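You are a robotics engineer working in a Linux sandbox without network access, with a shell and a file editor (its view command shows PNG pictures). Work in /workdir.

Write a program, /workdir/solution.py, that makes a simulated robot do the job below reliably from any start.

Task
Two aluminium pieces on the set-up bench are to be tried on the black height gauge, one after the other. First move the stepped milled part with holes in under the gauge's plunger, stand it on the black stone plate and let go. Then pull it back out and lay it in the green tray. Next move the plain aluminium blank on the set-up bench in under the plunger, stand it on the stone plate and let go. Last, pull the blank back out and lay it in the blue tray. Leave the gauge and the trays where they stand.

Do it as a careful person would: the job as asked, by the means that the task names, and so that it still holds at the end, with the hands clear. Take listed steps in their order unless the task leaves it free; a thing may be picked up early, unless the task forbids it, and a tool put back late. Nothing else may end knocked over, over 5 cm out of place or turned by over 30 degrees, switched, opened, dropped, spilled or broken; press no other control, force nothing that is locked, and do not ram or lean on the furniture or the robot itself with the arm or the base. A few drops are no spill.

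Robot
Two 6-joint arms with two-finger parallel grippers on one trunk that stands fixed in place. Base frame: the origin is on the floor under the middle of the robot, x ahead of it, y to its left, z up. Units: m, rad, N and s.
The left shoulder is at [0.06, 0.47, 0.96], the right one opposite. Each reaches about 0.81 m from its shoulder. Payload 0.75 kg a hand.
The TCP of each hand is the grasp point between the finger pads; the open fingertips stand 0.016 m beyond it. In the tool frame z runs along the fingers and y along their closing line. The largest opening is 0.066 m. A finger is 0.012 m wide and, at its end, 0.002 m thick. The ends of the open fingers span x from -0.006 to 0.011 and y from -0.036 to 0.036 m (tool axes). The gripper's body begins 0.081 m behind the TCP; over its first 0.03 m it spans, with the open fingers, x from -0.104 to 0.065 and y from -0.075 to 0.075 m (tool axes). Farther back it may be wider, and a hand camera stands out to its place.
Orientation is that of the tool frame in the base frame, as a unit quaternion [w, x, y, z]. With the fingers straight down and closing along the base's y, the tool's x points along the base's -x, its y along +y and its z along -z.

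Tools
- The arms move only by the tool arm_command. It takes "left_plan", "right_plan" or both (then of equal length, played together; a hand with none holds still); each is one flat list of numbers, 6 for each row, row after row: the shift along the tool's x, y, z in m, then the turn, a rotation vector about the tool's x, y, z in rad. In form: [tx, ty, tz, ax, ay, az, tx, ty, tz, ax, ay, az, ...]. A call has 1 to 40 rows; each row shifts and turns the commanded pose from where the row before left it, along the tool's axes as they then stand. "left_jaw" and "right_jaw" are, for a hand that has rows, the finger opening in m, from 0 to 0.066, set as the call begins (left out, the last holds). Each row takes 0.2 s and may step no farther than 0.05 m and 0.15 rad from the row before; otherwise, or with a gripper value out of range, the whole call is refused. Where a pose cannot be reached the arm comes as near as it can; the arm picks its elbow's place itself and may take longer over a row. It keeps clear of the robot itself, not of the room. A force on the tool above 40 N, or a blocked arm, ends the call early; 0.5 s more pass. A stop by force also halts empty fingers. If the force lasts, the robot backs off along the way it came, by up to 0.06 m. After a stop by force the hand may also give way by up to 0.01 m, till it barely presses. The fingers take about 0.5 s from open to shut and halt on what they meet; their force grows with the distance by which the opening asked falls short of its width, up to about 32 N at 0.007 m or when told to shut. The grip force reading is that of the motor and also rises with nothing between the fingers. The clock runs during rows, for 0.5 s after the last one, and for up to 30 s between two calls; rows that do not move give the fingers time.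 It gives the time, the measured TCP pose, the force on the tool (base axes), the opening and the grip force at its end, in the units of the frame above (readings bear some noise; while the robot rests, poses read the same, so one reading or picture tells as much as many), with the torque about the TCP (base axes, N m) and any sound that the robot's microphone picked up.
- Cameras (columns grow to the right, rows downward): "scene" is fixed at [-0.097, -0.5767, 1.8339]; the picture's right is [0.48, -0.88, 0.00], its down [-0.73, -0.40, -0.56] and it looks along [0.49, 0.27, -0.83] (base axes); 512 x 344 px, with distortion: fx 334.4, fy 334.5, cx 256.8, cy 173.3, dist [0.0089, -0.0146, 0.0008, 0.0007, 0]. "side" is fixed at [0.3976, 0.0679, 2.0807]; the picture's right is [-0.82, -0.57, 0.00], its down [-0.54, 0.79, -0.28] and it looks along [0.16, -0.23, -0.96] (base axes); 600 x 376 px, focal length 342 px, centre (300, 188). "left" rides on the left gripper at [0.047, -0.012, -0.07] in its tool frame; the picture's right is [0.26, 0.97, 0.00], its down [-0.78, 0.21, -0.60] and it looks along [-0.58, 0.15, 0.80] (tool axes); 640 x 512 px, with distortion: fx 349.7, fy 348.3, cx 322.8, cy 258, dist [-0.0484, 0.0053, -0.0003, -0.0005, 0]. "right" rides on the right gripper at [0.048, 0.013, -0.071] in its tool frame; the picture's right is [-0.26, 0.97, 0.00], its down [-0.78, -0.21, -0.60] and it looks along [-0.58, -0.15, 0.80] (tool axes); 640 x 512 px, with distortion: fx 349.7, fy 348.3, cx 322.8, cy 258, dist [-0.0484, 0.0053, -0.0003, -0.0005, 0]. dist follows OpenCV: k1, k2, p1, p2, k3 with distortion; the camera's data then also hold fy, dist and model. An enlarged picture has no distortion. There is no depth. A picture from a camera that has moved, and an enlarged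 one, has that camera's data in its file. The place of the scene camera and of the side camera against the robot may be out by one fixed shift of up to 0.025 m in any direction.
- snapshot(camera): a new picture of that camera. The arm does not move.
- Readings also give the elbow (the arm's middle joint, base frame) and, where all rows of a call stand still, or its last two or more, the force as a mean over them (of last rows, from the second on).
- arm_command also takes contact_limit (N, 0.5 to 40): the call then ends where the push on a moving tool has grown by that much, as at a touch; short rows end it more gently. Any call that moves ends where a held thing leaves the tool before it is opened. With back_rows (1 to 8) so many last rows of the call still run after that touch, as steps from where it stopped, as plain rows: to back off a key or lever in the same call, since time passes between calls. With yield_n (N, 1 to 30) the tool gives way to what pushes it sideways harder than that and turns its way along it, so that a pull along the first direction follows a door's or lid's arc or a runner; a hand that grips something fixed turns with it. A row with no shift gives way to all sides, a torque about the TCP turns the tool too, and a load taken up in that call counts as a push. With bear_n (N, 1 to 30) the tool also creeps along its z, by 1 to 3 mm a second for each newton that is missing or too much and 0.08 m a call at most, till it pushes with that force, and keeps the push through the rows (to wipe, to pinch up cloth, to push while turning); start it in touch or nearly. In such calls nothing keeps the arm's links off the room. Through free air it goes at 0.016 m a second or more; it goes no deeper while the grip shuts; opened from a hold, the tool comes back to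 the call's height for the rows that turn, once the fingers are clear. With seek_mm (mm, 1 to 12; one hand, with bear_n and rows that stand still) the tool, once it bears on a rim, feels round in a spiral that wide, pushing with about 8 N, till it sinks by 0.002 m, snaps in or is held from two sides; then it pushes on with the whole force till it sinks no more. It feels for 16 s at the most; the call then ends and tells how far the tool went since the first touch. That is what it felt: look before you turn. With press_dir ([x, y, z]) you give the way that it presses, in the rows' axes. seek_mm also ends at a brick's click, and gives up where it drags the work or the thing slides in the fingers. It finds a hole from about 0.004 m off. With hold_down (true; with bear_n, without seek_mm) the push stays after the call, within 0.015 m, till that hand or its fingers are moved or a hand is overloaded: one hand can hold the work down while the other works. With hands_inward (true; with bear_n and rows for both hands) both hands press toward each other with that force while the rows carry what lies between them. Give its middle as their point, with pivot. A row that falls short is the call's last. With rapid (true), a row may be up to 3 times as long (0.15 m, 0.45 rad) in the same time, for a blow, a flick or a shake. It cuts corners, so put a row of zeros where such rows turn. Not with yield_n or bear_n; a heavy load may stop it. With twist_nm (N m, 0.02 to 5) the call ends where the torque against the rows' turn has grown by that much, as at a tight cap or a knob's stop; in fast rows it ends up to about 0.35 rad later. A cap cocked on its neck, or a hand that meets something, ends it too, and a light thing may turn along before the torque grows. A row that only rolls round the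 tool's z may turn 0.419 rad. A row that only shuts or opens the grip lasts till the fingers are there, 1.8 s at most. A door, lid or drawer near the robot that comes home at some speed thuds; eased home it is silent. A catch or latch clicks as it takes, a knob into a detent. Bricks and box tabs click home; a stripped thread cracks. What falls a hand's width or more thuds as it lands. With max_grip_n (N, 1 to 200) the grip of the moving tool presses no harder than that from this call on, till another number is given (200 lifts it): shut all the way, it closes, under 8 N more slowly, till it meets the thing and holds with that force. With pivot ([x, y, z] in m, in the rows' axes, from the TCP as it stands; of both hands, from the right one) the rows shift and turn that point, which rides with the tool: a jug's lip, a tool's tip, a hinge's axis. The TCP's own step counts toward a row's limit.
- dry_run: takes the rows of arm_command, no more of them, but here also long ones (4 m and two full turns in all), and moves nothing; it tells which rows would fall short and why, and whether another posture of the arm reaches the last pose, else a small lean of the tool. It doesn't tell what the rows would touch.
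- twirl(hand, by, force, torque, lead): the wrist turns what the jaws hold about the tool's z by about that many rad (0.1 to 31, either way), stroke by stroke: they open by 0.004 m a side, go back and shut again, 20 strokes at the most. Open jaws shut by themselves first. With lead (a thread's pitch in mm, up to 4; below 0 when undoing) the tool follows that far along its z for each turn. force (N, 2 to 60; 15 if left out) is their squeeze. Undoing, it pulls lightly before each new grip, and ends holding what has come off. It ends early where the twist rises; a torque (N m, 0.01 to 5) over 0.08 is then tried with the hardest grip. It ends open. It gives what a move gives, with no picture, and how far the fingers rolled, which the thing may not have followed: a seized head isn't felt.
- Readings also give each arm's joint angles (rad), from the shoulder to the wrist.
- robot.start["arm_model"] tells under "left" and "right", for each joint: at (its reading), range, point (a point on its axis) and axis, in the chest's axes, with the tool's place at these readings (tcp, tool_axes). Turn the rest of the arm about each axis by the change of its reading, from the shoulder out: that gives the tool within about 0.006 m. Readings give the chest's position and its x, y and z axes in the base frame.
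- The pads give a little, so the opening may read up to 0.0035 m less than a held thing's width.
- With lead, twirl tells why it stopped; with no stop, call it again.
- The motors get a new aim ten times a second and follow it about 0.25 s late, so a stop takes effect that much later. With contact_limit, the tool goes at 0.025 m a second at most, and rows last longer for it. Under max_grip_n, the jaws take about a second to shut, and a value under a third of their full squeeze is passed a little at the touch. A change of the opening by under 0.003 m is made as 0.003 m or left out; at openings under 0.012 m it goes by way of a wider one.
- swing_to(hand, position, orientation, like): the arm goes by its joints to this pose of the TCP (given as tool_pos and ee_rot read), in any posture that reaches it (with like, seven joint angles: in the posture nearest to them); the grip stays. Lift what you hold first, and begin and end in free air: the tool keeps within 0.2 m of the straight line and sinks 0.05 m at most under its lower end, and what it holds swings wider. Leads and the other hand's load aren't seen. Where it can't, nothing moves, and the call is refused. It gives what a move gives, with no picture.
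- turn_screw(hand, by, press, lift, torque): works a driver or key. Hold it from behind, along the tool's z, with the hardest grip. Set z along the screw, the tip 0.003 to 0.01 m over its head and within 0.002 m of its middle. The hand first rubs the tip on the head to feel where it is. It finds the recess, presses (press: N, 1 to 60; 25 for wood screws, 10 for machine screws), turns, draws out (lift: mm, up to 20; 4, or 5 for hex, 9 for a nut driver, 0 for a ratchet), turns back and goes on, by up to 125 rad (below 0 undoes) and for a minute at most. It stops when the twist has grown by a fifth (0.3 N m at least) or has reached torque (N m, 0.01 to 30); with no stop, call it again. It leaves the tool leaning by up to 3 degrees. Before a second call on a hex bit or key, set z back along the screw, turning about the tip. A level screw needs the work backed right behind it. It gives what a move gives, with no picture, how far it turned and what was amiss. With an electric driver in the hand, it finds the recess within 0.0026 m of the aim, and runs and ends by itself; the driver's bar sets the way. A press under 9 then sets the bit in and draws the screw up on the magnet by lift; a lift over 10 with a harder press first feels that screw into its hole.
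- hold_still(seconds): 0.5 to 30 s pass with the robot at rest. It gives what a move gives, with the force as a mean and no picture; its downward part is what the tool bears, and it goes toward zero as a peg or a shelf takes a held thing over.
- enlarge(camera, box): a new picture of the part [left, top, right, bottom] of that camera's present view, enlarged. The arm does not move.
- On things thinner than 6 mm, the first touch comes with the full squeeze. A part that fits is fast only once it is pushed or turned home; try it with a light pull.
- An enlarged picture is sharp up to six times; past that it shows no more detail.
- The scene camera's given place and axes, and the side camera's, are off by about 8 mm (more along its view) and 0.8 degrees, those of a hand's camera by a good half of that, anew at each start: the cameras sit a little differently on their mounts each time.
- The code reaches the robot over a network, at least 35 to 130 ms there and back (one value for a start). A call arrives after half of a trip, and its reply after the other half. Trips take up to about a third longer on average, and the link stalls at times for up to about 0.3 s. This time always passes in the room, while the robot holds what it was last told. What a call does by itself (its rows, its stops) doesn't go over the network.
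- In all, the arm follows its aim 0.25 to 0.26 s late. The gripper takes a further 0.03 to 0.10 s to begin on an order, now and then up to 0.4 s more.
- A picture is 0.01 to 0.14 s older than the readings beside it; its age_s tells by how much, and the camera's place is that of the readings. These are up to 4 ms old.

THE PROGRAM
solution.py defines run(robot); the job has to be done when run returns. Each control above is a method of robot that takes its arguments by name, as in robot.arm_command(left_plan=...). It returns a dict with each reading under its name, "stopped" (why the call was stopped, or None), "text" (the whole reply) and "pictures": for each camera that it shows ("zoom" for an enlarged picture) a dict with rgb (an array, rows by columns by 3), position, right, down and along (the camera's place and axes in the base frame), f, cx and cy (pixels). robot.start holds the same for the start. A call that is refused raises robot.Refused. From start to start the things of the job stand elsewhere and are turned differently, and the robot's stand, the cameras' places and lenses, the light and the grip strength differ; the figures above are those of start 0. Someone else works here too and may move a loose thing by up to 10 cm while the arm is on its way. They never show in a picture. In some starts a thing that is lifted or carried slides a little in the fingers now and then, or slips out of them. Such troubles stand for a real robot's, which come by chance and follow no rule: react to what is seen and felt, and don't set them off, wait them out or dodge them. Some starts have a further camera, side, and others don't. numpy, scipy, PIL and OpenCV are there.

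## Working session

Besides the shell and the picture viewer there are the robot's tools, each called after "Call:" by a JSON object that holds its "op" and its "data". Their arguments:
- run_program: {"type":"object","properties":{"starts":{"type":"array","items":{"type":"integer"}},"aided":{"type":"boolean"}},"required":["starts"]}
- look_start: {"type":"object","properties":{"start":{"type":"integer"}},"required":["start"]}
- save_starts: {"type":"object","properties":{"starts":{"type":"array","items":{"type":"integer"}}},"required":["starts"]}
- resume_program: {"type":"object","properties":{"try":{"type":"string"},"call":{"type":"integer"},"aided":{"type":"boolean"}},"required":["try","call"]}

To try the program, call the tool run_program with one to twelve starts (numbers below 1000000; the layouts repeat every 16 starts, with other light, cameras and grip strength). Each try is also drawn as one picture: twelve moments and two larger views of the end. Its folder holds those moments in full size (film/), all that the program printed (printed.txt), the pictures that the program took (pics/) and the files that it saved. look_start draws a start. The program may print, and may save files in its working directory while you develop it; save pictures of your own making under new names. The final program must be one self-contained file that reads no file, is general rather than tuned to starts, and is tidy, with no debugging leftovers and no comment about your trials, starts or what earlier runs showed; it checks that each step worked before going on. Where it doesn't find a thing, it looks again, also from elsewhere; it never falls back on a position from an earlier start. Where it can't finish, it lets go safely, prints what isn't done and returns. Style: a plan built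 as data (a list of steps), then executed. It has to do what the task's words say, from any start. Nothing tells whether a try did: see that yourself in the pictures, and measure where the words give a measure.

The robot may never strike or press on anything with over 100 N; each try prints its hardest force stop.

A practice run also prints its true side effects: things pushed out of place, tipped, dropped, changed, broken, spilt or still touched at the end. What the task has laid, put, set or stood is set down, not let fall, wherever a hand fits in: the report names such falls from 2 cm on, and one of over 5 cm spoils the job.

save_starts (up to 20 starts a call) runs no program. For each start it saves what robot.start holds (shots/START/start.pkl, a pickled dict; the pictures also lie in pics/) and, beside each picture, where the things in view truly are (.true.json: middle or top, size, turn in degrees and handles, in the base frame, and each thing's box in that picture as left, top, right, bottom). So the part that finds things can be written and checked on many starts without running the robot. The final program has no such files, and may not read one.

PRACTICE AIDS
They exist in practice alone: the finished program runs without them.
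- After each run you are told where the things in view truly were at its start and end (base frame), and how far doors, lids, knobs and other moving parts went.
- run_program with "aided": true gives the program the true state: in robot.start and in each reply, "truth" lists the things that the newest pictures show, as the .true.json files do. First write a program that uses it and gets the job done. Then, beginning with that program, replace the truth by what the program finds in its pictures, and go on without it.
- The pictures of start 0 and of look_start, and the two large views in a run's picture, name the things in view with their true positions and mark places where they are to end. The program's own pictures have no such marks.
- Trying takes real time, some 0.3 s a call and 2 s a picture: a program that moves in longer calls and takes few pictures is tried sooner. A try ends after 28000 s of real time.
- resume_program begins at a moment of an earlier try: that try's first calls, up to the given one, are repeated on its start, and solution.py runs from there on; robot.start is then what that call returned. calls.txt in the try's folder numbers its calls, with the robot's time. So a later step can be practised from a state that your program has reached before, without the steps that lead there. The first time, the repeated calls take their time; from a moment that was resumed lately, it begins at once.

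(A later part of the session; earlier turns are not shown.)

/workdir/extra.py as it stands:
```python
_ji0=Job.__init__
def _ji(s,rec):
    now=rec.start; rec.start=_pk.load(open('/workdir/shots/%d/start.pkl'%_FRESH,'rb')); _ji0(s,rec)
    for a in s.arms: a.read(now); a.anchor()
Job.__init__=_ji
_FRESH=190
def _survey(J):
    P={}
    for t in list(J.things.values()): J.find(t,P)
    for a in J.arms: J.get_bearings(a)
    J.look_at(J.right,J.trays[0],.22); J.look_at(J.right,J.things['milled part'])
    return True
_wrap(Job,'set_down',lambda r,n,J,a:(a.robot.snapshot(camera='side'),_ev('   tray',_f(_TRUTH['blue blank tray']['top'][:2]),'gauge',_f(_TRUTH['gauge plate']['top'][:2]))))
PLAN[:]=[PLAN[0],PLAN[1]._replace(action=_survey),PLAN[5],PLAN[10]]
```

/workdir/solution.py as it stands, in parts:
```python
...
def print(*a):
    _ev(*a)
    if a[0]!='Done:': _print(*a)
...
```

```bash
cd /workdir && ls && cat mk.sh && rm -f extra.py && ./mk.sh final && awk 'length>120' solution.py | head && python3 -c "import solution; print('ok')" && cp solution.py old3/final_v8.py && wc -l solution.py && diff old3/final_v7.py old3/final_v8.py | head -80
```

```text
all16.sh
an1.py
an2.py
an3.py
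an4.py
an5.py
blind.py
cal.pkl
cl.py
dev.py
drop.py
e1.py
ed.py
ev.py
evs.sh
extra.py
f1.py
f2.py
f3.py
f4.py
f5.py
f6.py
f7.py
far.sh
flip.py
fresh.py
g1.py
g2.py
g3.py
grid
h0.txt
h1.txt
hard.sh
jumps.py
kin.py
m2.py
meas.py
mk.sh
mkx.py
mv.py
n0.txt
n1.txt
n2.txt
near.sh
o1.txt
o2.txt
old
old2
old3
oldcases.py
p1.py
p10.py
p11.py
p12.py
p13.py
p14.py
p15.py
p16.py
p17.py
p18.py
p19.py
p2.py
p20.py
p21.py
p22.py
p23.py
p24.py
p25.py
p26.py
p27.py
p28.py
p29.py
p3.py
p4.py
p5.py
p6.py
p7.py
p8.py
p9.py
pf.py
pics
push.py
pv.py
q1.py
rake.py
replay.py
runs
shots
show.py
solution.py
src
stale.py
start0
summ.py
surv.py
t1.py
t10.py
t11.py
t12.py
t13.py
t2.py
t3.py
t4.py
t5.py
t6.py
t7.py
t8.py
t9.py
v
v1.py
vc.py
vd.py
vf.py
vg.py
vh.py
vk.py
vl.py
vm.py
vo.py
vp.py
vq.py
vr.py
vs.py
vt.py
vu.py
x.py
x.txt
x2.txt
#!/bin/sh
# ./mk.sh [final] | ./mk.sh until N | ./mk.sh resume RUN STEP [UNTIL]
cd /workdir; cat src/[a-w]_*.py > solution.py; [ "$1" = final ] || cat src/z_dev.py >> solution.py
[ "$1" = until ] && echo "_UNTIL=$2" >> solution.py
[ "$1" = resume ] && { d=$(ls -d /workdir/runs/$2*); echo "_RESUME=('$d',$3); _UNTIL=${4:-99}" >> solution.py; python3 -c "import pickle;print('call',pickle.load(open('$d/states.pkl','rb'))[$3][0])"; }
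[ -f extra.py ] && [ "$1" != final ] && cat extra.py >> solution.py
python3 -c "import ast;ast.parse(open('solution.py').read())"; wc -l solution.py
2167 solution.py
ok
2167 solution.py
1696c1696,1697
<         obstacles = [self.gauge.lifted(rise), hand_body("left", KNOB_WIDTH, hold)]
---
>         obstacles = [self.gauge.lifted(rise) if body is self.gauge else body for body in self.map.placed(but=piece)]
>         obstacles.append(hand_body("left", KNOB_WIDTH, hold))
```

Call:
{"op": "run_program", "data": {"starts": [196,197,198,199,200,201,202,203,204,205,206,207]}}

```text
start 196: the program ran to its end; ended at 842 s after 306 calls; force stops 3, the hardest at 40 N; side effects: none; picture: runs/060_start196/film.png
truly, at the start (base frame, m): milled part middle [0.61, -0.266, 0.873], turned 180.0 degrees; gauge plate top [0.62, 0.009, 0.89], turned -90.0 degrees; green parts tray top [0.604, 0.413, 0.854], turned -168.0 degrees; aluminium blank middle [0.577, -0.511, 0.87], turned -77.0 degrees; blue blank tray top [0.64, -0.216, 0.854], turned -90.0 degrees; start button middle [-0.025, -0.648, 1.105], slid to -0.0 (shut 0.0, open 0.004); vise clamp switch middle [-0.042, -0.64, 1.19], turned to -45.0 degrees (shut -45.0, open 45.0); main switch middle [-0.042, -0.64, 1.285], turned to 45.0 degrees (shut -45.0, open 45.0); stop button middle [-0.095, -0.648, 1.105], slid to -0.0 (shut 0.0, open 0.004); emergency stop button middle [-0.095, -0.628, 1.02], slid to 0.0 (shut 0.0, open 0.008); gauge plunger middle [0.62, 0.009, 1.081], slid to -0.0 (shut 0.0, open 0.07); work light switch middle [-0.148, -0.64, 1.19], turned to 45.0 degrees (shut -45.0, open 45.0); height gauge middle [0.62, 0.044, 0.995], turned -90.0 degrees; reset button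 middle [-0.165, -0.648, 1.105], slid to -0.0 (shut 0.0, open 0.004); program switch middle [-0.148, -0.64, 1.285], turned to -45.0 degrees (shut -45.0, open 45.0)
truly, at the end (base frame, m): milled part middle [0.618, 0.416, 0.873], turned -153.0 degrees; gauge plate top [0.621, 0.008, 0.89], turned -90.0 degrees; green parts tray top [0.604, 0.413, 0.854], turned -168.0 degrees; aluminium blank middle [0.643, -0.217, 0.874], turned -29.0 degrees; blue blank tray top [0.639, -0.216, 0.854], turned -90.0 degrees; green parts tray middle [0.604, 0.413, 0.861], turned -168.0 degrees; start button middle [-0.025, -0.648, 1.105], slid to -0.0 (shut 0.0, open 0.004); vise clamp switch middle [-0.042, -0.64, 1.19], turned to -45.0 degrees (shut -45.0, open 45.0)
truly, parts that move: start button slides from 0 (shut) to 4 (open) mm: -0 at the start, -0 to -0 on the way, -0 at the end; vise clamp switch turns from -45 (shut) to 45 (open) degrees: -45 at the start, -45 to -45 on the way, -45 at the end; main switch turns from -45 (shut) to 45 (open) degrees: 45 at the start, 45 to 45 on the way, 45 at the end; stop button slides from 0 (shut) to 4 (open) mm: -0 at the start, -0 to -0 on the way, -0 at the end; emergency stop button slides from 0 (shut) to 8 (open) mm: 0 at the start, 0 to 0 on the way, 0 at the end; gauge plunger slides from 0 (shut) to 70 (open) mm: -0 at the start, -0 to 23.6 on the way, -0 at the end; work light switch turns from -45 (shut) to 45 (open) degrees: 45 at the start, 45 to 45 on the way, 45 at the end; reset button slides from 0 (shut) to 4 (open) mm: -0 at the start, -0 to -0 on the way, -0 at the end
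Done: bring the arms to rest
Done: find the gauge, the trays and the pieces
Done: stand the milled part on the stone plate
Done: move the milled part in under the plunger and let go
Done: pull the milled part back out
Done: lay the milled part in the green tray
Done: stand the blank on the stone plate
Done: move the blank in under the plunger and let go
Done: pull the blank back out
Done: lay the blank in the blue tray
Done: take the hands clear

start 197: the program ran to its end; ended at 719 s after 255 calls; force stops 0; side effects: none; picture: runs/060_start197/film.png
truly, at the start (base frame, m): milled part middle [0.559, -0.3, 0.873], turned 180.0 degrees; gauge plate top [0.569, -0.025, 0.89], turned -90.0 degrees; green parts tray top [0.599, 0.262, 0.854], turned -88.0 degrees; aluminium blank middle [0.597, -0.447, 0.87], turned 35.0 degrees; blue blank tray top [0.589, -0.25, 0.854], turned -90.0 degrees; gauge plunger middle [0.569, -0.025, 1.081], slid to -0.0 (shut 0.0, open 0.07); gauge data button middle [0.569, -0.043, 1.044], slid to -0.0 (shut 0.0, open 0.002); start button middle [-0.025, -0.748, 1.105], slid to -0.0 (shut 0.0, open 0.004); height gauge middle [0.569, 0.01, 0.995], turned -90.0 degrees; main switch middle [-0.042, -0.74, 1.285], turned to 45.0 degrees (shut -45.0, open 45.0); stop button middle [-0.095, -0.748, 1.105], slid to -0.0 (shut 0.0, open 0.004); emergency stop button middle [-0.095, -0.728, 1.02], slid to 0.0 (shut 0.0, open 0.008); work light switch middle [-0.148, -0.74, 1.19], turned to 45.0 degrees (shut -45.0, open 45.0); reset button middle [-0.165, -0.748, 1.105], slid to -0.0 (shut 0.0, open 0.004); green parts tray middle [0.599, 0.262, 0.861], turned -88.0 degrees
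truly, at the end (base frame, m): milled part middle [0.6, 0.265, 0.873], turned -177.0 degrees; gauge plate top [0.568, -0.025, 0.89], turned -90.0 degrees; green parts tray top [0.599, 0.262, 0.854], turned -88.0 degrees; aluminium blank middle [0.589, -0.25, 0.874], turned 75.0 degrees; blue blank tray top [0.589, -0.25, 0.854], turned -90.0 degrees; blue blank tray middle [0.589, -0.25, 0.861], turned -90.0 degrees; green parts tray middle [0.599, 0.262, 0.861], turned -88.0 degrees
truly, parts that move: gauge plunger slides from 0 (shut) to 70 (open) mm: -0 at the start, -0 to 34.9 on the way, -0 at the end; gauge data button slides from 0 (shut) to 2 (open) mm: -0 at the start, -0 to -0 on the way, -0 at the end; start button slides from 0 (shut) to 4 (open) mm: -0 at the start, -0 to -0 on the way, -0 at the end; main switch turns from -45 (shut) to 45 (open) degrees: 45 at the start, 45 to 45 on the way, 45 at the end; stop button slides from 0 (shut) to 4 (open) mm: -0 at the start, -0 to -0 on the way, -0 at the end; emergency stop button slides from 0 (shut) to 8 (open) mm: 0 at the start, 0 to 0 on the way, 0 at the end; work light switch turns from -45 (shut) to 45 (open) degrees: 45 at the start, 45 to 45 on the way, 45 at the end; reset button slides from 0 (shut) to 4 (open) mm: -0 at the start, -0 to -0 on the way, -0 at the end
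Done: bring the arms to rest
Done: find the gauge, the trays and the pieces
Done: stand the milled part on the stone plate
Done: move the milled part in under the plunger and let go
Done: pull the milled part back out
Done: lay the milled part in the green tray
Done: stand the blank on the stone plate
Done: move the blank in under the plunger and let go
Done: pull the blank back out
Done: lay the blank in the blue tray
Done: take the hands clear

start 198: the program ran to its end; ended at 1168 s after 378 calls; force stops 0; side effects: none; picture: runs/060_start198/film.png
truly, at the start (base frame, m): milled part middle [0.66, -0.198, 0.873], turned -180.0 degrees; gauge plate top [0.67, 0.077, 0.89], turned -90.0 degrees; green parts tray top [0.647, 0.454, 0.854], turned 175.0 degrees; aluminium blank middle [0.606, -0.421, 0.87], turned 2.0 degrees; blue blank tray top [0.69, -0.148, 0.854], turned -90.0 degrees; vise clamp switch middle [0.008, -0.591, 1.19], turned to -45.0 degrees (shut -45.0, open 45.0); gauge plunger middle [0.67, 0.077, 1.081], slid to -0.0 (shut 0.0, open 0.07); main switch middle [0.008, -0.591, 1.285], turned to 45.0 degrees (shut -45.0, open 45.0); height gauge middle [0.67, 0.112, 0.995], turned -90.0 degrees
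truly, at the end (base frame, m): milled part middle [0.653, 0.459, 0.873], turned -155.0 degrees; gauge plate top [0.671, 0.076, 0.89], turned -90.0 degrees; green parts tray top [0.647, 0.454, 0.854], turned 175.0 degrees; aluminium blank middle [0.714, -0.149, 0.874], turned -42.0 degrees; blue blank tray top [0.69, -0.148, 0.854], turned -90.0 degrees; vise clamp switch middle [0.008, -0.591, 1.19], turned to -45.0 degrees (shut -45.0, open 45.0); green parts tray middle [0.647, 0.454, 0.861], turned 175.0 degrees; main switch middle [0.008, -0.591, 1.285], turned to 45.0 degrees (shut -45.0, open 45.0)
truly, parts that move: vise clamp switch turns from -45 (shut) to 45 (open) degrees: -45 at the start, -45 to -45 on the way, -45 at the end; gauge plunger slides from 0 (shut) to 70 (open) mm: -0 at the start, -0 to 32.9 on the way, -0 at the end; main switch turns from -45 (shut) to 45 (open) degrees: 45 at the start, 45 to 45 on the way, 45 at the end; gauge data button slides from 0 (shut) to 2 (open) mm: -0 at the start, -0 to -0 on the way, -0 at the end; bench vise right jaw slides from 0 (shut) to 6 (open) mm: 0 at the start, 0 to 0 on the way, 0 at the end; bench vise left jaw slides from 0 (shut) to 6 (open) mm: 0 at the start, 0 to 0 on the way, 0 at the end; bench vise lever turns from -35 (shut) to 35 (open) degrees: 35 at the start, 35 to 35 on the way, 35 at the end
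Done: bring the arms to rest
Done: find the gauge, the trays and the pieces
Done: stand the milled part on the stone plate
Done: move the milled part in under the plunger and let go
Done: pull the milled part back out
Done: lay the milled part in the green tray
Done: stand the blank on the stone plate
Done: move the blank in under the plunger and let go
Done: pull the blank back out
Done: lay the blank in the blue tray
Done: take the hands clear

start 199: the program ran to its end; ended at 844 s after 285 calls; force stops 0; side effects: none; picture: runs/060_start199/film.png
truly, at the start (base frame, m): milled part middle [0.628, -0.15, 0.873], turned 180.0 degrees; gauge plate top [0.638, 0.125, 0.89], turned -90.0 degrees; green parts tray top [0.658, 0.42, 0.854], turned -90.0 degrees; aluminium blank middle [0.675, -0.326, 0.87], turned 21.0 degrees; blue blank tray top [0.658, -0.1, 0.854], turned -90.0 degrees; start button middle [0.025, -0.598, 1.105], slid to -0.0 (shut 0.0, open 0.004); gauge plunger middle [0.638, 0.125, 1.081], slid to -0.0 (shut 0.0, open 0.07); vise clamp switch middle [0.008, -0.591, 1.19], turned to -45.0 degrees (shut -45.0, open 45.0); stop button middle [-0.045, -0.598, 1.105], slid to -0.0 (shut 0.0, open 0.004); height gauge middle [0.638, 0.16, 0.995], turned -90.0 degrees; emergency stop button middle [-0.045, -0.578, 1.02], slid to 0.0 (shut 0.0, open 0.008); main switch middle [0.008, -0.591, 1.285], turned to 45.0 degrees (shut -45.0, open 45.0)
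truly, at the end (base frame, m): milled part middle [0.659, 0.424, 0.873], turned -59.0 degrees; gauge plate top [0.637, 0.125, 0.89], turned -90.0 degrees; green parts tray top [0.658, 0.42, 0.854], turned -90.0 degrees; aluminium blank middle [0.616, -0.1, 0.874], turned 71.0 degrees; blue blank tray top [0.658, -0.1, 0.854], turned -90.0 degrees; vise clamp switch middle [0.008, -0.591, 1.19], turned to -45.0 degrees (shut -45.0, open 45.0); green parts tray middle [0.658, 0.42, 0.861], turned -90.0 degrees; main switch middle [0.008, -0.591, 1.285], turned to 45.0 degrees (shut -45.0, open 45.0); emergency stop button middle [-0.045, -0.578, 1.02], slid to 0.0 (shut 0.0, open 0.008); gauge plunger middle [0.637, 0.125, 1.081], slid to -0.0 (shut 0.0, open 0.07)
truly, parts that move: start button slides from 0 (shut) to 4 (open) mm: -0 at the start, -0 to -0 on the way, -0 at the end; gauge plunger slides from 0 (shut) to 70 (open) mm: -0 at the start, -0 to 30 on the way, -0 at the end; vise clamp switch turns from -45 (shut) to 45 (open) degrees: -45 at the start, -45 to -45 on the way, -45 at the end; stop button slides from 0 (shut) to 4 (open) mm: -0 at the start, -0 to -0 on the way, -0 at the end; emergency stop button slides from 0 (shut) to 8 (open) mm: 0 at the start, 0 to 0 on the way, 0 at the end; main switch turns from -45 (shut) to 45 (open) degrees: 45 at the start, 45 to 45 on the way, 45 at the end; gauge data button slides from 0 (shut) to 2 (open) mm: -0 at the start, -0 to -0 on the way, -0 at the end; bench vise right jaw slides from 0 (shut) to 6 (open) mm: 0 at the start, 0 to 0 on the way, 0 at the end
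Done: bring the arms to rest
Done: find the gauge, the trays and the pieces
Done: stand the milled part on the stone plate
Done: move the milled part in under the plunger and let go
Done: pull the milled part back out
Done: lay the milled part in the green tray
Done: stand the blank on the stone plate
Done: move the blank in under the plunger and let go
Done: pull the blank back out
Done: lay the blank in the blue tray
Done: take the hands clear

start 200: the program ran to its end; ended at 820 s after 283 calls; force stops 0; side effects: none; picture: runs/060_start200/film.png
truly, at the start (base frame, m): milled part middle [0.638, -0.2, 0.873], turned 180.0 degrees; gauge plate top [0.648, 0.075, 0.89], turned -90.0 degrees; green parts tray top [0.64, 0.417, 0.854], turned 104.0 degrees; aluminium blank middle [0.636, -0.46, 0.87], turned 66.0 degrees; blue blank tray top [0.668, -0.15, 0.854], turned -90.0 degrees; start button middle [-0.025, -0.648, 1.105], slid to -0.0 (shut 0.0, open 0.004); gauge plunger middle [0.648, 0.075, 1.081], slid to -0.0 (shut 0.0, open 0.07); height gauge middle [0.648, 0.11, 0.995], turned -90.0 degrees; emergency stop button middle [-0.095, -0.628, 1.02], slid to 0.0 (shut 0.0, open 0.008)
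truly, at the end (base frame, m): milled part middle [0.643, 0.418, 0.873], turned -153.0 degrees; gauge plate top [0.646, 0.076, 0.89], turned -90.0 degrees; green parts tray top [0.64, 0.417, 0.854], turned 104.0 degrees; aluminium blank middle [0.69, -0.15, 0.874], turned 85.0 degrees; blue blank tray top [0.668, -0.15, 0.854], turned -90.0 degrees; green parts tray middle [0.64, 0.417, 0.861], turned 104.0 degrees; start button middle [-0.025, -0.648, 1.105], slid to -0.0 (shut 0.0, open 0.004)
truly, parts that move: start button slides from 0 (shut) to 4 (open) mm: -0 at the start, -0 to -0 on the way, -0 at the end; gauge plunger slides from 0 (shut) to 70 (open) mm: -0 at the start, -0 to 33.6 on the way, -0 at the end; emergency stop button slides from 0 (shut) to 8 (open) mm: 0 at the start, 0 to 0 on the way, 0 at the end; bench vise right jaw slides from 0 (shut) to 6 (open) mm: 0 at the start, 0 to 0 on the way, 0 at the end; bench vise lever turns from -35 (shut) to 35 (open) degrees: 35 at the start, 35 to 35 on the way, 35 at the end; gauge data button slides from 0 (shut) to 2 (open) mm: -0 at the start, -0 to -0 on the way, -0 at the end; bench vise left jaw slides from 0 (shut) to 6 (open) mm: 0 at the start, 0 to 0 on the way, 0 at the end; parts scale tare button slides from 0 (shut) to 2 (open) mm: -0 at the start, -0 to -0 on the way, -0 at the end
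Done: bring the arms to rest
Done: find the gauge, the trays and the pieces
Done: stand the milled part on the stone plate
Done: move the milled part in under the plunger and let go
Done: pull the milled part back out
Done: lay the milled part in the green tray
Done: stand the blank on the stone plate
Done: move the blank in under the plunger and let go
Done: pull the blank back out
Done: lay the blank in the blue tray
Done: take the hands clear

start 201: the program ran to its end; ended at 841 s after 287 calls; force stops 0; side effects: none; picture: runs/060_start201/film.png
truly, at the start (base frame, m): milled part middle [0.644, -0.2, 0.873], turned -180.0 degrees; gauge plate top [0.654, 0.075, 0.89], turned -90.0 degrees; green parts tray top [0.609, 0.405, 0.854], turned 81.0 degrees; aluminium blank middle [0.665, -0.463, 0.87], turned 53.0 degrees; blue blank tray top [0.674, -0.15, 0.854], turned -90.0 degrees; gauge plunger middle [0.654, 0.075, 1.081], slid to -0.0 (shut 0.0, open 0.07); blue blank tray middle [0.674, -0.15, 0.861], turned -90.0 degrees; height gauge middle [0.654, 0.11, 0.995], turned -90.0 degrees
truly, at the end (base frame, m): milled part middle [0.606, 0.408, 0.873], turned -160.0 degrees; gauge plate top [0.653, 0.075, 0.89], turned -90.0 degrees; green parts tray top [0.609, 0.405, 0.854], turned 81.0 degrees; aluminium blank middle [0.699, -0.146, 0.874], turned 90.0 degrees; blue blank tray top [0.674, -0.15, 0.854], turned -90.0 degrees; green parts tray middle [0.609, 0.405, 0.861], turned 81.0 degrees
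truly, parts that move: gauge plunger slides from 0 (shut) to 70 (open) mm: -0 at the start, -0 to 35.5 on the way, -0 at the end; bench vise right jaw slides from 0 (shut) to 6 (open) mm: 0 at the start, 0 to 0 on the way, 0 at the end; bench vise lever turns from -35 (shut) to 35 (open) degrees: 35 at the start, 35 to 35 on the way, 35 at the end; gauge data button slides from 0 (shut) to 2 (open) mm: -0 at the start, -0 to -0 on the way, -0 at the end; bench vise left jaw slides from 0 (shut) to 6 (open) mm: 0 at the start, 0 to 0 on the way, 0 at the end; parts scale tare button slides from 0 (shut) to 2 (open) mm: -0 at the start, -0 to -0 on the way, -0 at the end
Done: bring the arms to rest
Done: find the gauge, the trays and the pieces
Done: stand the milled part on the stone plate
Done: move the milled part in under the plunger and let go
Done: pull the milled part back out
Done: lay the milled part in the green tray
Done: stand the blank on the stone plate
Done: move the blank in under the plunger and let go
Done: pull the blank back out
Done: lay the blank in the blue tray
Done: take the hands clear

start 202: the program ran to its end; ended at 991 s after 365 calls; force stops 0; side effects: none; picture: runs/060_start202/film.png
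truly, at the start (base frame, m): milled part middle [0.61, -0.285, 0.873], turned 180.0 degrees; gauge plate top [0.62, -0.01, 0.89], turned -90.0 degrees; green parts tray top [0.64, 0.285, 0.854], turned -90.0 degrees; aluminium blank middle [0.587, -0.48, 0.87], turned -143.0 degrees; blue blank tray top [0.64, -0.235, 0.854], turned -90.0 degrees; gauge plunger middle [0.62, -0.01, 1.081], slid to -0.0 (shut 0.0, open 0.07); height gauge middle [0.62, 0.025, 0.995], turned -90.0 degrees; blue blank tray middle [0.64, -0.235, 0.861], turned -90.0 degrees
truly, at the end (base frame, m): milled part middle [0.64, 0.288, 0.873], turned -149.0 degrees; gauge plate top [0.62, -0.01, 0.89], turned -90.0 degrees; green parts tray top [0.64, 0.285, 0.854], turned -90.0 degrees; aluminium blank middle [0.64, -0.237, 0.874], turned -89.0 degrees; blue blank tray top [0.64, -0.235, 0.854], turned -90.0 degrees; green parts tray middle [0.64, 0.285, 0.861], turned -90.0 degrees; blue blank tray middle [0.64, -0.235, 0.861], turned -90.0 degrees
truly, parts that move: gauge plunger slides from 0 (shut) to 70 (open) mm: -0 at the start, -0 to 34.3 on the way, -0 at the end; gauge data button slides from 0 (shut) to 2 (open) mm: -0 at the start, -0 to -0 on the way, -0 at the end; bench vise right jaw slides from 0 (shut) to 6 (open) mm: 0 at the start, 0 to 0 on the way, 0 at the end; bench vise lever turns from -35 (shut) to 35 (open) degrees: 35 at the start, 35 to 35 on the way, 35 at the end; bench vise left jaw slides from 0 (shut) to 6 (open) mm: 0 at the start, 0 to 0 on the way, 0 at the end; parts scale tare button slides from 0 (shut) to 2 (open) mm: -0 at the start, -0 to -0 on the way, -0 at the end
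Done: bring the arms to rest
Done: find the gauge, the trays and the pieces
Done: stand the milled part on the stone plate
Done: move the milled part in under the plunger and let go
Done: pull the milled part back out
Setback: there is no free way for the milled part
Setback: there is no free way for the milled part
Setback: there is no free way for the milled part
Setback: there is no free way for the milled part
Done: lay the milled part in the green tray
Done: stand the blank on the stone plate
Done: move the blank in under the plunger and let go
Done: pull the blank back out
Done: lay the blank in the blue tray
Done: take the hands clear

start 203: the program ran to its end; ended at 942 s after 336 calls; force stops 0; side effects: none; picture: runs/060_start203/film.png
truly, at the start (base frame, m): milled part middle [0.572, -0.3, 0.873], turned -180.0 degrees; gauge plate top [0.582, -0.025, 0.89], turned -90.0 degrees; green parts tray top [0.602, 0.27, 0.854], turned -90.0 degrees; aluminium blank middle [0.616, -0.469, 0.87], turned -10.0 degrees; blue blank tray top [0.602, -0.25, 0.854], turned -90.0 degrees; gauge plunger middle [0.582, -0.025, 1.081], slid to -0.0 (shut 0.0, open 0.07); blue blank tray middle [0.602, -0.25, 0.861], turned -90.0 degrees; height gauge middle [0.582, 0.01, 0.995], turned -90.0 degrees; green parts tray middle [0.602, 0.27, 0.861], turned -90.0 degrees
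truly, at the end (base frame, m): milled part middle [0.602, 0.275, 0.873], turned -151.0 degrees; gauge plate top [0.581, -0.024, 0.89], turned -90.0 degrees; green parts tray top [0.602, 0.27, 0.854], turned -90.0 degrees; aluminium blank middle [0.602, -0.252, 0.874], turned -16.0 degrees; blue blank tray top [0.602, -0.25, 0.854], turned -90.0 degrees; green parts tray middle [0.602, 0.27, 0.861], turned -90.0 degrees; blue blank tray middle [0.602, -0.25, 0.861], turned -90.0 degrees
truly, parts that move: gauge plunger slides from 0 (shut) to 70 (open) mm: -0 at the start, -0 to 56.2 on the way, -0 at the end; bench vise right jaw slides from 0 (shut) to 6 (open) mm: 0 at the start, 0 to 0 on the way, 0 at the end; gauge data button slides from 0 (shut) to 2 (open) mm: -0 at the start, -0 to -0 on the way, -0 at the end; bench vise left jaw slides from 0 (shut) to 6 (open) mm: 0 at the start, 0 to 0 on the way, 0 at the end; bench vise lever turns from -35 (shut) to 35 (open) degrees: 35 at the start, 35 to 35 on the way, 35 at the end; parts scale tare button slides from 0 (shut) to 2 (open) mm: -0 at the start, -0 to -0 on the way, -0 at the end
Done: bring the arms to rest
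Done: find the gauge, the trays and the pieces
Done: stand the milled part on the stone plate
Done: move the milled part in under the plunger and let go
Done: pull the milled part back out
Done: lay the milled part in the green tray
Done: stand the blank on the stone plate
Done: move the blank in under the plunger and let go
Done: pull the blank back out
Done: lay the blank in the blue tray
Done: take the hands clear

start 204: the program ran to its end; ended at 785 s after 279 calls; force stops 0; side effects: none; picture: runs/060_start204/film.png
truly, at the start (base frame, m): milled part middle [0.578, -0.2, 0.873], turned 180.0 degrees; gauge plate top [0.588, 0.075, 0.89], turned -90.0 degrees; green parts tray top [0.611, 0.377, 0.854], turned -94.0 degrees; aluminium blank middle [0.566, -0.44, 0.87], turned 1.0 degrees; blue blank tray top [0.608, -0.15, 0.854], turned -90.0 degrees; gauge plunger middle [0.588, 0.075, 1.081], slid to -0.0 (shut 0.0, open 0.07); gauge data button middle [0.588, 0.057, 1.044], slid to -0.0 (shut 0.0, open 0.002); start button middle [-0.025, -0.648, 1.105], slid to -0.0 (shut 0.0, open 0.004); height gauge middle [0.588, 0.11, 0.995], turned -90.0 degrees
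truly, at the end (base frame, m): milled part middle [0.615, 0.379, 0.873], turned -155.0 degrees; gauge plate top [0.588, 0.075, 0.89], turned -90.0 degrees; green parts tray top [0.612, 0.377, 0.854], turned -94.0 degrees; aluminium blank middle [0.611, -0.117, 0.874], turned -14.0 degrees; blue blank tray top [0.608, -0.15, 0.854], turned -90.0 degrees; green parts tray middle [0.612, 0.377, 0.861], turned -94.0 degrees; start button middle [-0.025, -0.648, 1.105], slid to -0.0 (shut 0.0, open 0.004)
truly, parts that move: gauge plunger slides from 0 (shut) to 70 (open) mm: -0 at the start, -0 to 32.8 on the way, -0 at the end; gauge data button slides from 0 (shut) to 2 (open) mm: -0 at the start, -0 to -0 on the way, -0 at the end; start button slides from 0 (shut) to 4 (open) mm: -0 at the start, -0 to -0 on the way, -0 at the end; bench vise right jaw slides from 0 (shut) to 6 (open) mm: 0 at the start, 0 to 0 on the way, 0 at the end; bench vise lever turns from -35 (shut) to 35 (open) degrees: 35 at the start, 35 to 35 on the way, 35 at the end; bench vise left jaw slides from 0 (shut) to 6 (open) mm: 0 at the start, 0 to 0 on the way, 0 at the end; parts scale tare button slides from 0 (shut) to 2 (open) mm: -0 at the start, -0 to -0 on the way, -0 at the end
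Done: bring the arms to rest
Done: find the gauge, the trays and the pieces
Done: stand the milled part on the stone plate
Done: move the milled part in under the plunger and let go
Done: pull the milled part back out
Done: lay the milled part in the green tray
Done: stand the blank on the stone plate
Done: move the blank in under the plunger and let go
Done: pull the blank back out
Done: lay the blank in the blue tray
Done: take the hands clear

start 205: the program ran to its end; ended at 937 s after 314 calls; force stops 0; side effects: none; picture: runs/060_start205/film.png
truly, at the start (base frame, m): milled part middle [0.61, -0.313, 0.873], turned 180.0 degrees; gauge plate top [0.62, -0.038, 0.89], turned -90.0 degrees; green parts tray top [0.613, 0.316, 0.854], turned 163.0 degrees; aluminium blank middle [0.662, -0.474, 0.87], turned 167.0 degrees; blue blank tray top [0.64, -0.263, 0.854], turned -90.0 degrees; blue blank tray middle [0.64, -0.263, 0.861], turned -90.0 degrees; gauge plunger middle [0.62, -0.038, 1.081], slid to -0.0 (shut 0.0, open 0.07); height gauge middle [0.62, -0.003, 0.995], turned -90.0 degrees
truly, at the end (base frame, m): milled part middle [0.62, 0.318, 0.873], turned -165.0 degrees; gauge plate top [0.621, -0.039, 0.89], turned -90.0 degrees; green parts tray top [0.613, 0.316, 0.854], turned 163.0 degrees; aluminium blank middle [0.643, -0.267, 0.874], turned 172.0 degrees; blue blank tray top [0.64, -0.263, 0.854], turned -90.0 degrees; green parts tray middle [0.613, 0.316, 0.861], turned 163.0 degrees; blue blank tray middle [0.64, -0.263, 0.861], turned -90.0 degrees
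truly, parts that move: gauge plunger slides from 0 (shut) to 70 (open) mm: -0 at the start, -0 to 25.9 on the way, -0 at the end; bench vise right jaw slides from 0 (shut) to 6 (open) mm: 0 at the start, 0 to 0 on the way, 0 at the end; bench vise lever turns from -35 (shut) to 35 (open) degrees: 35 at the start, 35 to 35 on the way, 35 at the end; gauge data button slides from 0 (shut) to 2 (open) mm: -0 at the start, -0 to -0 on the way, -0 at the end; bench vise left jaw slides from 0 (shut) to 6 (open) mm: 0 at the start, 0 to 0 on the way, 0 at the end; parts scale tare button slides from 0 (shut) to 2 (open) mm: -0 at the start, -0 to -0 on the way, -0 at the end
Done: bring the arms to rest
Done: find the gauge, the trays and the pieces
Done: stand the milled part on the stone plate
Done: move the milled part in under the plunger and let go
Done: pull the milled part back out
Setback: the left arm was held up: stopped in row 6 (left hand): the held thing left the tool; the commanded pose is now the measured one
Done: lay the milled part in the green tray
Done: stand the blank on the stone plate
Done: move the blank in under the plunger and let go
Done: pull the blank back out
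Done: lay the blank in the blue tray
Done: take the hands clear

start 206: the program ran to its end; ended at 801 s after 280 calls; force stops 0; side effects: none; picture: runs/060_start206/film.png
truly, at the start (base frame, m): milled part middle [0.61, -0.257, 0.873], turned 180.0 degrees; gauge plate top [0.62, 0.018, 0.89], turned -90.0 degrees; green parts tray top [0.606, 0.394, 0.854], turned -175.0 degrees; aluminium blank middle [0.61, -0.476, 0.87], turned 95.0 degrees; blue blank tray top [0.64, -0.207, 0.854], turned -90.0 degrees; start button middle [-0.025, -0.648, 1.105], slid to -0.0 (shut 0.0, open 0.004); gauge plunger middle [0.62, 0.018, 1.081], slid to -0.0 (shut 0.0, open 0.07); height gauge middle [0.62, 0.053, 0.995], turned -90.0 degrees; stop button middle [-0.095, -0.648, 1.105], slid to -0.0 (shut 0.0, open 0.004); emergency stop button middle [-0.095, -0.628, 1.02], slid to 0.0 (shut 0.0, open 0.008)
truly, at the end (base frame, m): milled part middle [0.607, 0.398, 0.873], turned -160.0 degrees; gauge plate top [0.62, 0.018, 0.89], turned -90.0 degrees; green parts tray top [0.606, 0.394, 0.854], turned -175.0 degrees; aluminium blank middle [0.642, -0.21, 0.874], turned 165.0 degrees; blue blank tray top [0.64, -0.207, 0.854], turned -90.0 degrees; green parts tray middle [0.606, 0.394, 0.861], turned -175.0 degrees; start button middle [-0.025, -0.648, 1.105], slid to -0.0 (shut 0.0, open 0.004)
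truly, parts that move: start button slides from 0 (shut) to 4 (open) mm: -0 at the start, -0 to -0 on the way, -0 at the end; gauge plunger slides from 0 (shut) to 70 (open) mm: -0 at the start, -0 to 28.2 on the way, -0 at the end; stop button slides from 0 (shut) to 4 (open) mm: -0 at the start, -0 to -0 on the way, -0 at the end; emergency stop button slides from 0 (shut) to 8 (open) mm: 0 at the start, 0 to 0 on the way, 0 at the end; bench vise right jaw slides from 0 (shut) to 6 (open) mm: 0 at the start, 0 to 0 on the way, 0 at the end; gauge data button slides from 0 (shut) to 2 (open) mm: -0 at the start, -0 to -0 on the way, -0 at the end; bench vise left jaw slides from 0 (shut) to 6 (open) mm: 0 at the start, 0 to 0 on the way, 0 at the end; bench vise lever turns from -35 (shut) to 35 (open) degrees: 35 at the start, 35 to 35 on the way, 35 at the end
Done: bring the arms to rest
Done: find the gauge, the trays and the pieces
Done: stand the milled part on the stone plate
Done: move the milled part in under the plunger and let go
Done: pull the milled part back out
Done: lay the milled part in the green tray
Done: stand the blank on the stone plate
Done: move the blank in under the plunger and let go
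Done: pull the blank back out
Done: lay the blank in the blue tray
Done: take the hands clear

start 207: the program ran to its end; ended at 766 s after 271 calls; force stops 0; side effects: none; picture: runs/060_start207/film.png
truly, at the start (base frame, m): milled part middle [0.61, -0.306, 0.873], turned -180.0 degrees; gauge plate top [0.62, -0.031, 0.89], turned -90.0 degrees; green parts tray top [0.62, 0.332, 0.854], turned 97.0 degrees; aluminium blank middle [0.726, -0.435, 0.87], turned 73.0 degrees; blue blank tray top [0.64, -0.256, 0.854], turned -90.0 degrees; start button middle [-0.025, -0.648, 1.105], slid to -0.0 (shut 0.0, open 0.004); gauge plunger middle [0.62, -0.031, 1.081], slid to -0.0 (shut 0.0, open 0.07); vise clamp switch middle [-0.042, -0.641, 1.19], turned to -45.0 degrees (shut -45.0, open 45.0); gauge data button middle [0.62, -0.049, 1.044], slid to -0.0 (shut 0.0, open 0.002); height gauge middle [0.62, 0.004, 0.995], turned -90.0 degrees; stop button middle [-0.095, -0.648, 1.105], slid to -0.0 (shut 0.0, open 0.004); main switch middle [-0.042, -0.641, 1.285], turned to 45.0 degrees (shut -45.0, open 45.0)
truly, at the end (base frame, m): milled part middle [0.621, 0.334, 0.873], turned -157.0 degrees; gauge plate top [0.621, -0.032, 0.89], turned -90.0 degrees; green parts tray top [0.62, 0.332, 0.854], turned 97.0 degrees; aluminium blank middle [0.641, -0.258, 0.874], turned 105.0 degrees; blue blank tray top [0.64, -0.256, 0.854], turned -90.0 degrees; green parts tray middle [0.62, 0.332, 0.861], turned 97.0 degrees; start button middle [-0.025, -0.648, 1.105], slid to -0.0 (shut 0.0, open 0.004); blue blank tray middle [0.64, -0.256, 0.861], turned -90.0 degrees; vise clamp switch middle [-0.042, -0.641, 1.19],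 turned to -45.0 degrees (shut -45.0, open 45.0)
truly, parts that move: start button slides from 0 (shut) to 4 (open) mm: -0 at the start, -0 to -0 on the way, -0 at the end; gauge plunger slides from 0 (shut) to 70 (open) mm: -0 at the start, -0 to 28.9 on the way, -0 at the end; vise clamp switch turns from -45 (shut) to 45 (open) degrees: -45 at the start, -45 to -45 on the way, -45 at the end; gauge data button slides from 0 (shut) to 2 (open) mm: -0 at the start, -0 to -0 on the way, -0 at the end; stop button slides from 0 (shut) to 4 (open) mm: -0 at the start, -0 to -0 on the way, -0 at the end; main switch turns from -45 (shut) to 45 (open) degrees: 45 at the start, 45 to 45 on the way, 45 at the end; bench vise right jaw slides from 0 (shut) to 6 (open) mm: 0 at the start, 0 to 0 on the way, 0 at the end; bench vise lever turns from -35 (shut) to 35 (open) degrees: 35 at the start, 35 to 35 on the way, 35 at the end
Done: bring the arms to rest
Done: find the gauge, the trays and the pieces
Done: stand the milled part on the stone plate
Done: move the milled part in under the plunger and let go
Done: pull the milled part back out
Done: lay the milled part in the green tray
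Done: stand the blank on the stone plate
Done: move the blank in under the plunger and let go
Done: pull the blank back out
Done: lay the blank in the blue tray
Done: take the hands clear
```

```bash
cd /workdir && ls runs/060_start196 runs/060_start196/film | head -40; ls runs/060_start196/pics | wc -l; for s in 196 197 198 199 200 201 202 203 204 205 206 207; do echo "== $s"; grep -n -i -E "stopped|left the tool|force" runs/060_start$s/calls.txt | grep -v -i "contact" | cut -c1-260 | head -6; done; cat pf.py | head -30
```

```text
runs/060_start196:
calls.txt
film
film.png
pics
printed.txt
solution.py

runs/060_start196/film:
00_0s.png
01_29s.png
02_74s.png
03_118s.png
04_154s.png
05_200s.png
06_252s.png
07_319s.png
08_400s.png
09_564s.png
10_701s.png
11_842s.png
140
== 196
== 197
== 198
== 199
== 200
== 201
== 202
== 203
== 204
== 205
== 206
== 207
# pf.py RUN cols width name... : saved pictures of a final run
import cv2,sys,glob,numpy as np
d=glob.glob(f'runs/{sys.argv[1]}*')[0]; cols,w=int(sys.argv[2]),int(sys.argv[3]); ims=[]
for a in sys.argv[4:]:
    f=glob.glob(f'{d}/pics/{int(a):03d}_*.png')[0]; im=cv2.imread(f)
    if 'zoom' not in f: im=im[::-1,::-1]
    h=int(w*.8); k=min(w/im.shape[1],h/im.shape[0]); im=cv2.resize(im,None,fx=k,fy=k,interpolation=cv2.INTER_AREA if k<1 else cv2.INTER_CUBIC)
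    o=np.zeros((h,w,3),np.uint8); o[:im.shape[0],:im.shape[1]]=im[:h,:w]; cv2.putText(o,f.split('/')[-1][:-4],(4,16),0,.55,(0,255,255),1); ims.append(o)
while len(ims)%cols: ims.append(ims[0]*0)
cv2.imwrite('v/a.png',np.vstack([np.hstack(ims[i:i+cols]) for i in range(0,len(ims),cols)]))
```

View /workdir/runs/060_start196/film.png

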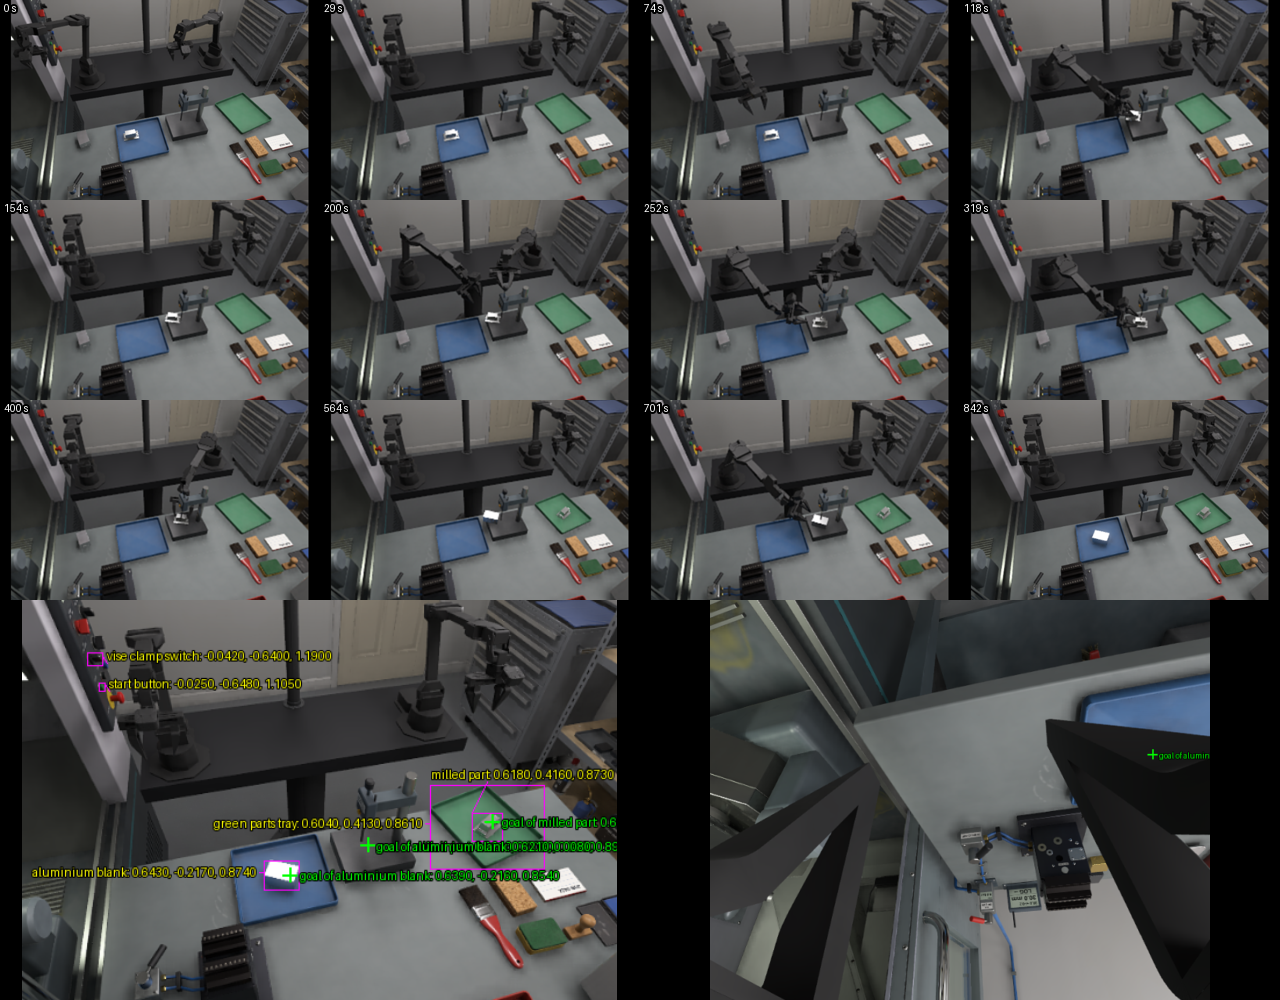

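```bash
cd /workdir && head -5 runs/060_start196/calls.txt | cut -c1-300; echo; awk '{print $3, $4}' runs/060_start196/calls.txt | sort | uniq -c | sort -rn | head; cat runs/060_start196/printed.txt | head -20; ls runs/060_start196/pics | grep png | tr '\n' ' '; echo; cat g1.py | head -40; echo ----; cat g2.py | head -40
```

```text
1 6.5 s arm_command
2 9.8 s arm_command
3 10.6 s swing_to
4 17.8 s arm_command
5 23.2 s arm_command

    235 s arm_command
     44 s snapshot
     22 s enlarge
      5 s swing_to
Done: bring the arms to rest
Done: find the gauge, the trays and the pieces
Done: stand the milled part on the stone plate
Done: move the milled part in under the plunger and let go
Done: pull the milled part back out
Done: lay the milled part in the green tray
Done: stand the blank on the stone plate
Done: move the blank in under the plunger and let go
Done: pull the blank back out
Done: lay the blank in the blue tray
Done: take the hands clear
000_left.png 000_right.png 000_scene.png 000_side.png 010_zoom.png 011_zoom.png 012_zoom.png 013_zoom.png 014_zoom.png 015_zoom.png 016_zoom.png 017_zoom.png 019_zoom.png 020_zoom.png 021_zoom.png 022_zoom.png 023_zoom.png 024_zoom.png 025_zoom.png 026_zoom.png 027_zoom.png 028_zoom.png 029_zoom.png 031_zoom.png 032_zoom.png 034_zoom.png 037_right.png 039_right.png 042_right.png 048_right.png 065_right.png 078_right.png 082_left.png 085_left.png 087_left.png 092_left.png 100_right.png 104_right.png 110_right.png 133_right.png 135_right.png 143_right.png 152_right.png 162_right.png 167_left.png 169_left.png 173_left.png 175_left.png 178_left.png 202_left.png 204_left.png 207_right.png 213_right.png 233_right.png 242_right.png 247_left.png 251_left.png 258_right.png 262_right.png 271_right.png 289_right.png 291_right.png 297_right.png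 304_right.png 313_right.png 315_right.png 317_right.png 321_right.png 350_right.png 352_right.png 
# replay saved fallen-piece searches: raw best fit, adopted pose, truth
import sys,pickle,numpy as np
from solution import *
import solution as S
class Eye:
    def slopes(s): return np.eye(6)
    def adjust(s,c): pass
raw=[]
_st=Map.stood
def st(M,p,pose): raw.append(pose); return _st(M,p,pose)
Map.stood=st
for run in sys.argv[1:]:
  for F in pickle.load(open(f'runs/{run}/falls.pkl','rb')):
    bodies=[Tray("blue tray",2),Gauge(),Tray("green tray",1),milled_part(),blank()]; M=Map(bodies)
    for b in bodies:
        b.pose=F['placed'].get(b.name)
        if b.pose is not None: M.loosen(b,b.doubt(.002,.01))
    piece=[b for b in bodies if b.name==F['name']][0]; looks=[]
    for d,name,pr,cam in F['looks']:
        v=View.__new__(View); v.__dict__.update(d); v.eye=Eye(); v.screens={}; M.loosen(v.eye,np.repeat([.01,.02],3)); looks.append((v,pr,cam))
    ok=M.search_fallen(looks,piece,.1); t=F['t']
    print(run,F['call'],piece.name,ok,'raw tilt %.1f z %.0f'%(tilt_of(raw[-1])/DEGREE,apply(raw[-1],piece.middle)[2]*1e3),'-> tilt %.1f'%(tilt_of(piece.pose)/DEGREE),'true tilt',t and t.get('tilt'),'off',None if not t else ((apply(piece.pose,UP*piece.height/2)-F['centre'])*1e3).round(),flush=True)
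----
# offline: run 053_173's own pictures through the map, then the fallen search, printing the beliefs
import sys,pickle,glob,json,numpy as np,cv2
from solution import *
import solution as S
D='runs/053_start173/pics/'
def pic(n):
    f=glob.glob(D+'%03d_*.png'%n)[0]; p=json.load(open(f[:-4]+'.json')); p={k:(np.array(v) if isinstance(v,list) else v) for k,v in p.items()}; p['rgb']=cv2.imread(f)[...,::-1].copy(); return f.split('_')[-1][:-4],p
class R:
    start=pickle.load(open('shots/173/start.pkl','rb'))
    def snapshot(s,camera): return {'pictures':{camera:s.p}}
r=R(); J=Job(r); M=J.map
def put(b,x,y,yaw,z=BENCH): b.pose=upright(np.array([x,y,z]),yaw*DEGREE); M.loosen(b,b.doubt(.01,.03))
put(J.gauge,.62,-.038,0); put(J.trays[0],.643,-.262,int(sys.argv[1])); b=J.things['blank']
def hv(n):
    side,r.p=pic(n); return J.hand_view(getattr(J,side))
for n in (40,42,87,89): print(n,M.sight(hv(n),J.gauge,.12))
fb=S.find_body; FOUND=[]
def fb2(*a):
    x=fb(*a); FOUND.extend(x); return x
S.find_body=fb2
for t,z1,z2,l,r1,r2 in eval(sys.argv[2]):
    tr=J.trays[0]; M.loosen(tr,tr.doubt(.02,.1),keep=1.); put(b,.603,-.307,76,BENCH+.004); print('tray',M.sight(hv(t),tr,.12),tr.place.round(3),round(tr.yaw/DEGREE))
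    looks=[]
    for n in (z1,z2):
        p=pic(n)[1]; cam=min(J.cameras,key=lambda c:np.linalg.norm(c.pose[:3,3]-p['position'])); looks.append(M.look(cam.view(p),b))
    for n in (l,r1,r2): looks.append(M.look(hv(n),b))
    FOUND.clear(); ok=M.search_fallen(looks,b,.1)
    rows=sorted([(np.mean([merit(f,b) for f in fits]),tilt_of(fits[0].placed[b])/DEGREE,tilt_of(fits[-1].placed[b])/DEGREE,[round(merit(f,b),2) for f in fits],(apply(fits[-1].placed[b],b.middle)*1e3).round()) for fits in FOUND],key=lambda x:-x[0])
    for x in rows[:2]+[x for x in rows if x[1]<.05][:1]: print('   %.3f tilt %.1f/%.1f'%x[:3],*x[3:])
    print(t,ok,'-> tilt %.1f'%(tilt_of(b.pose)/DEGREE),flush=True)
```

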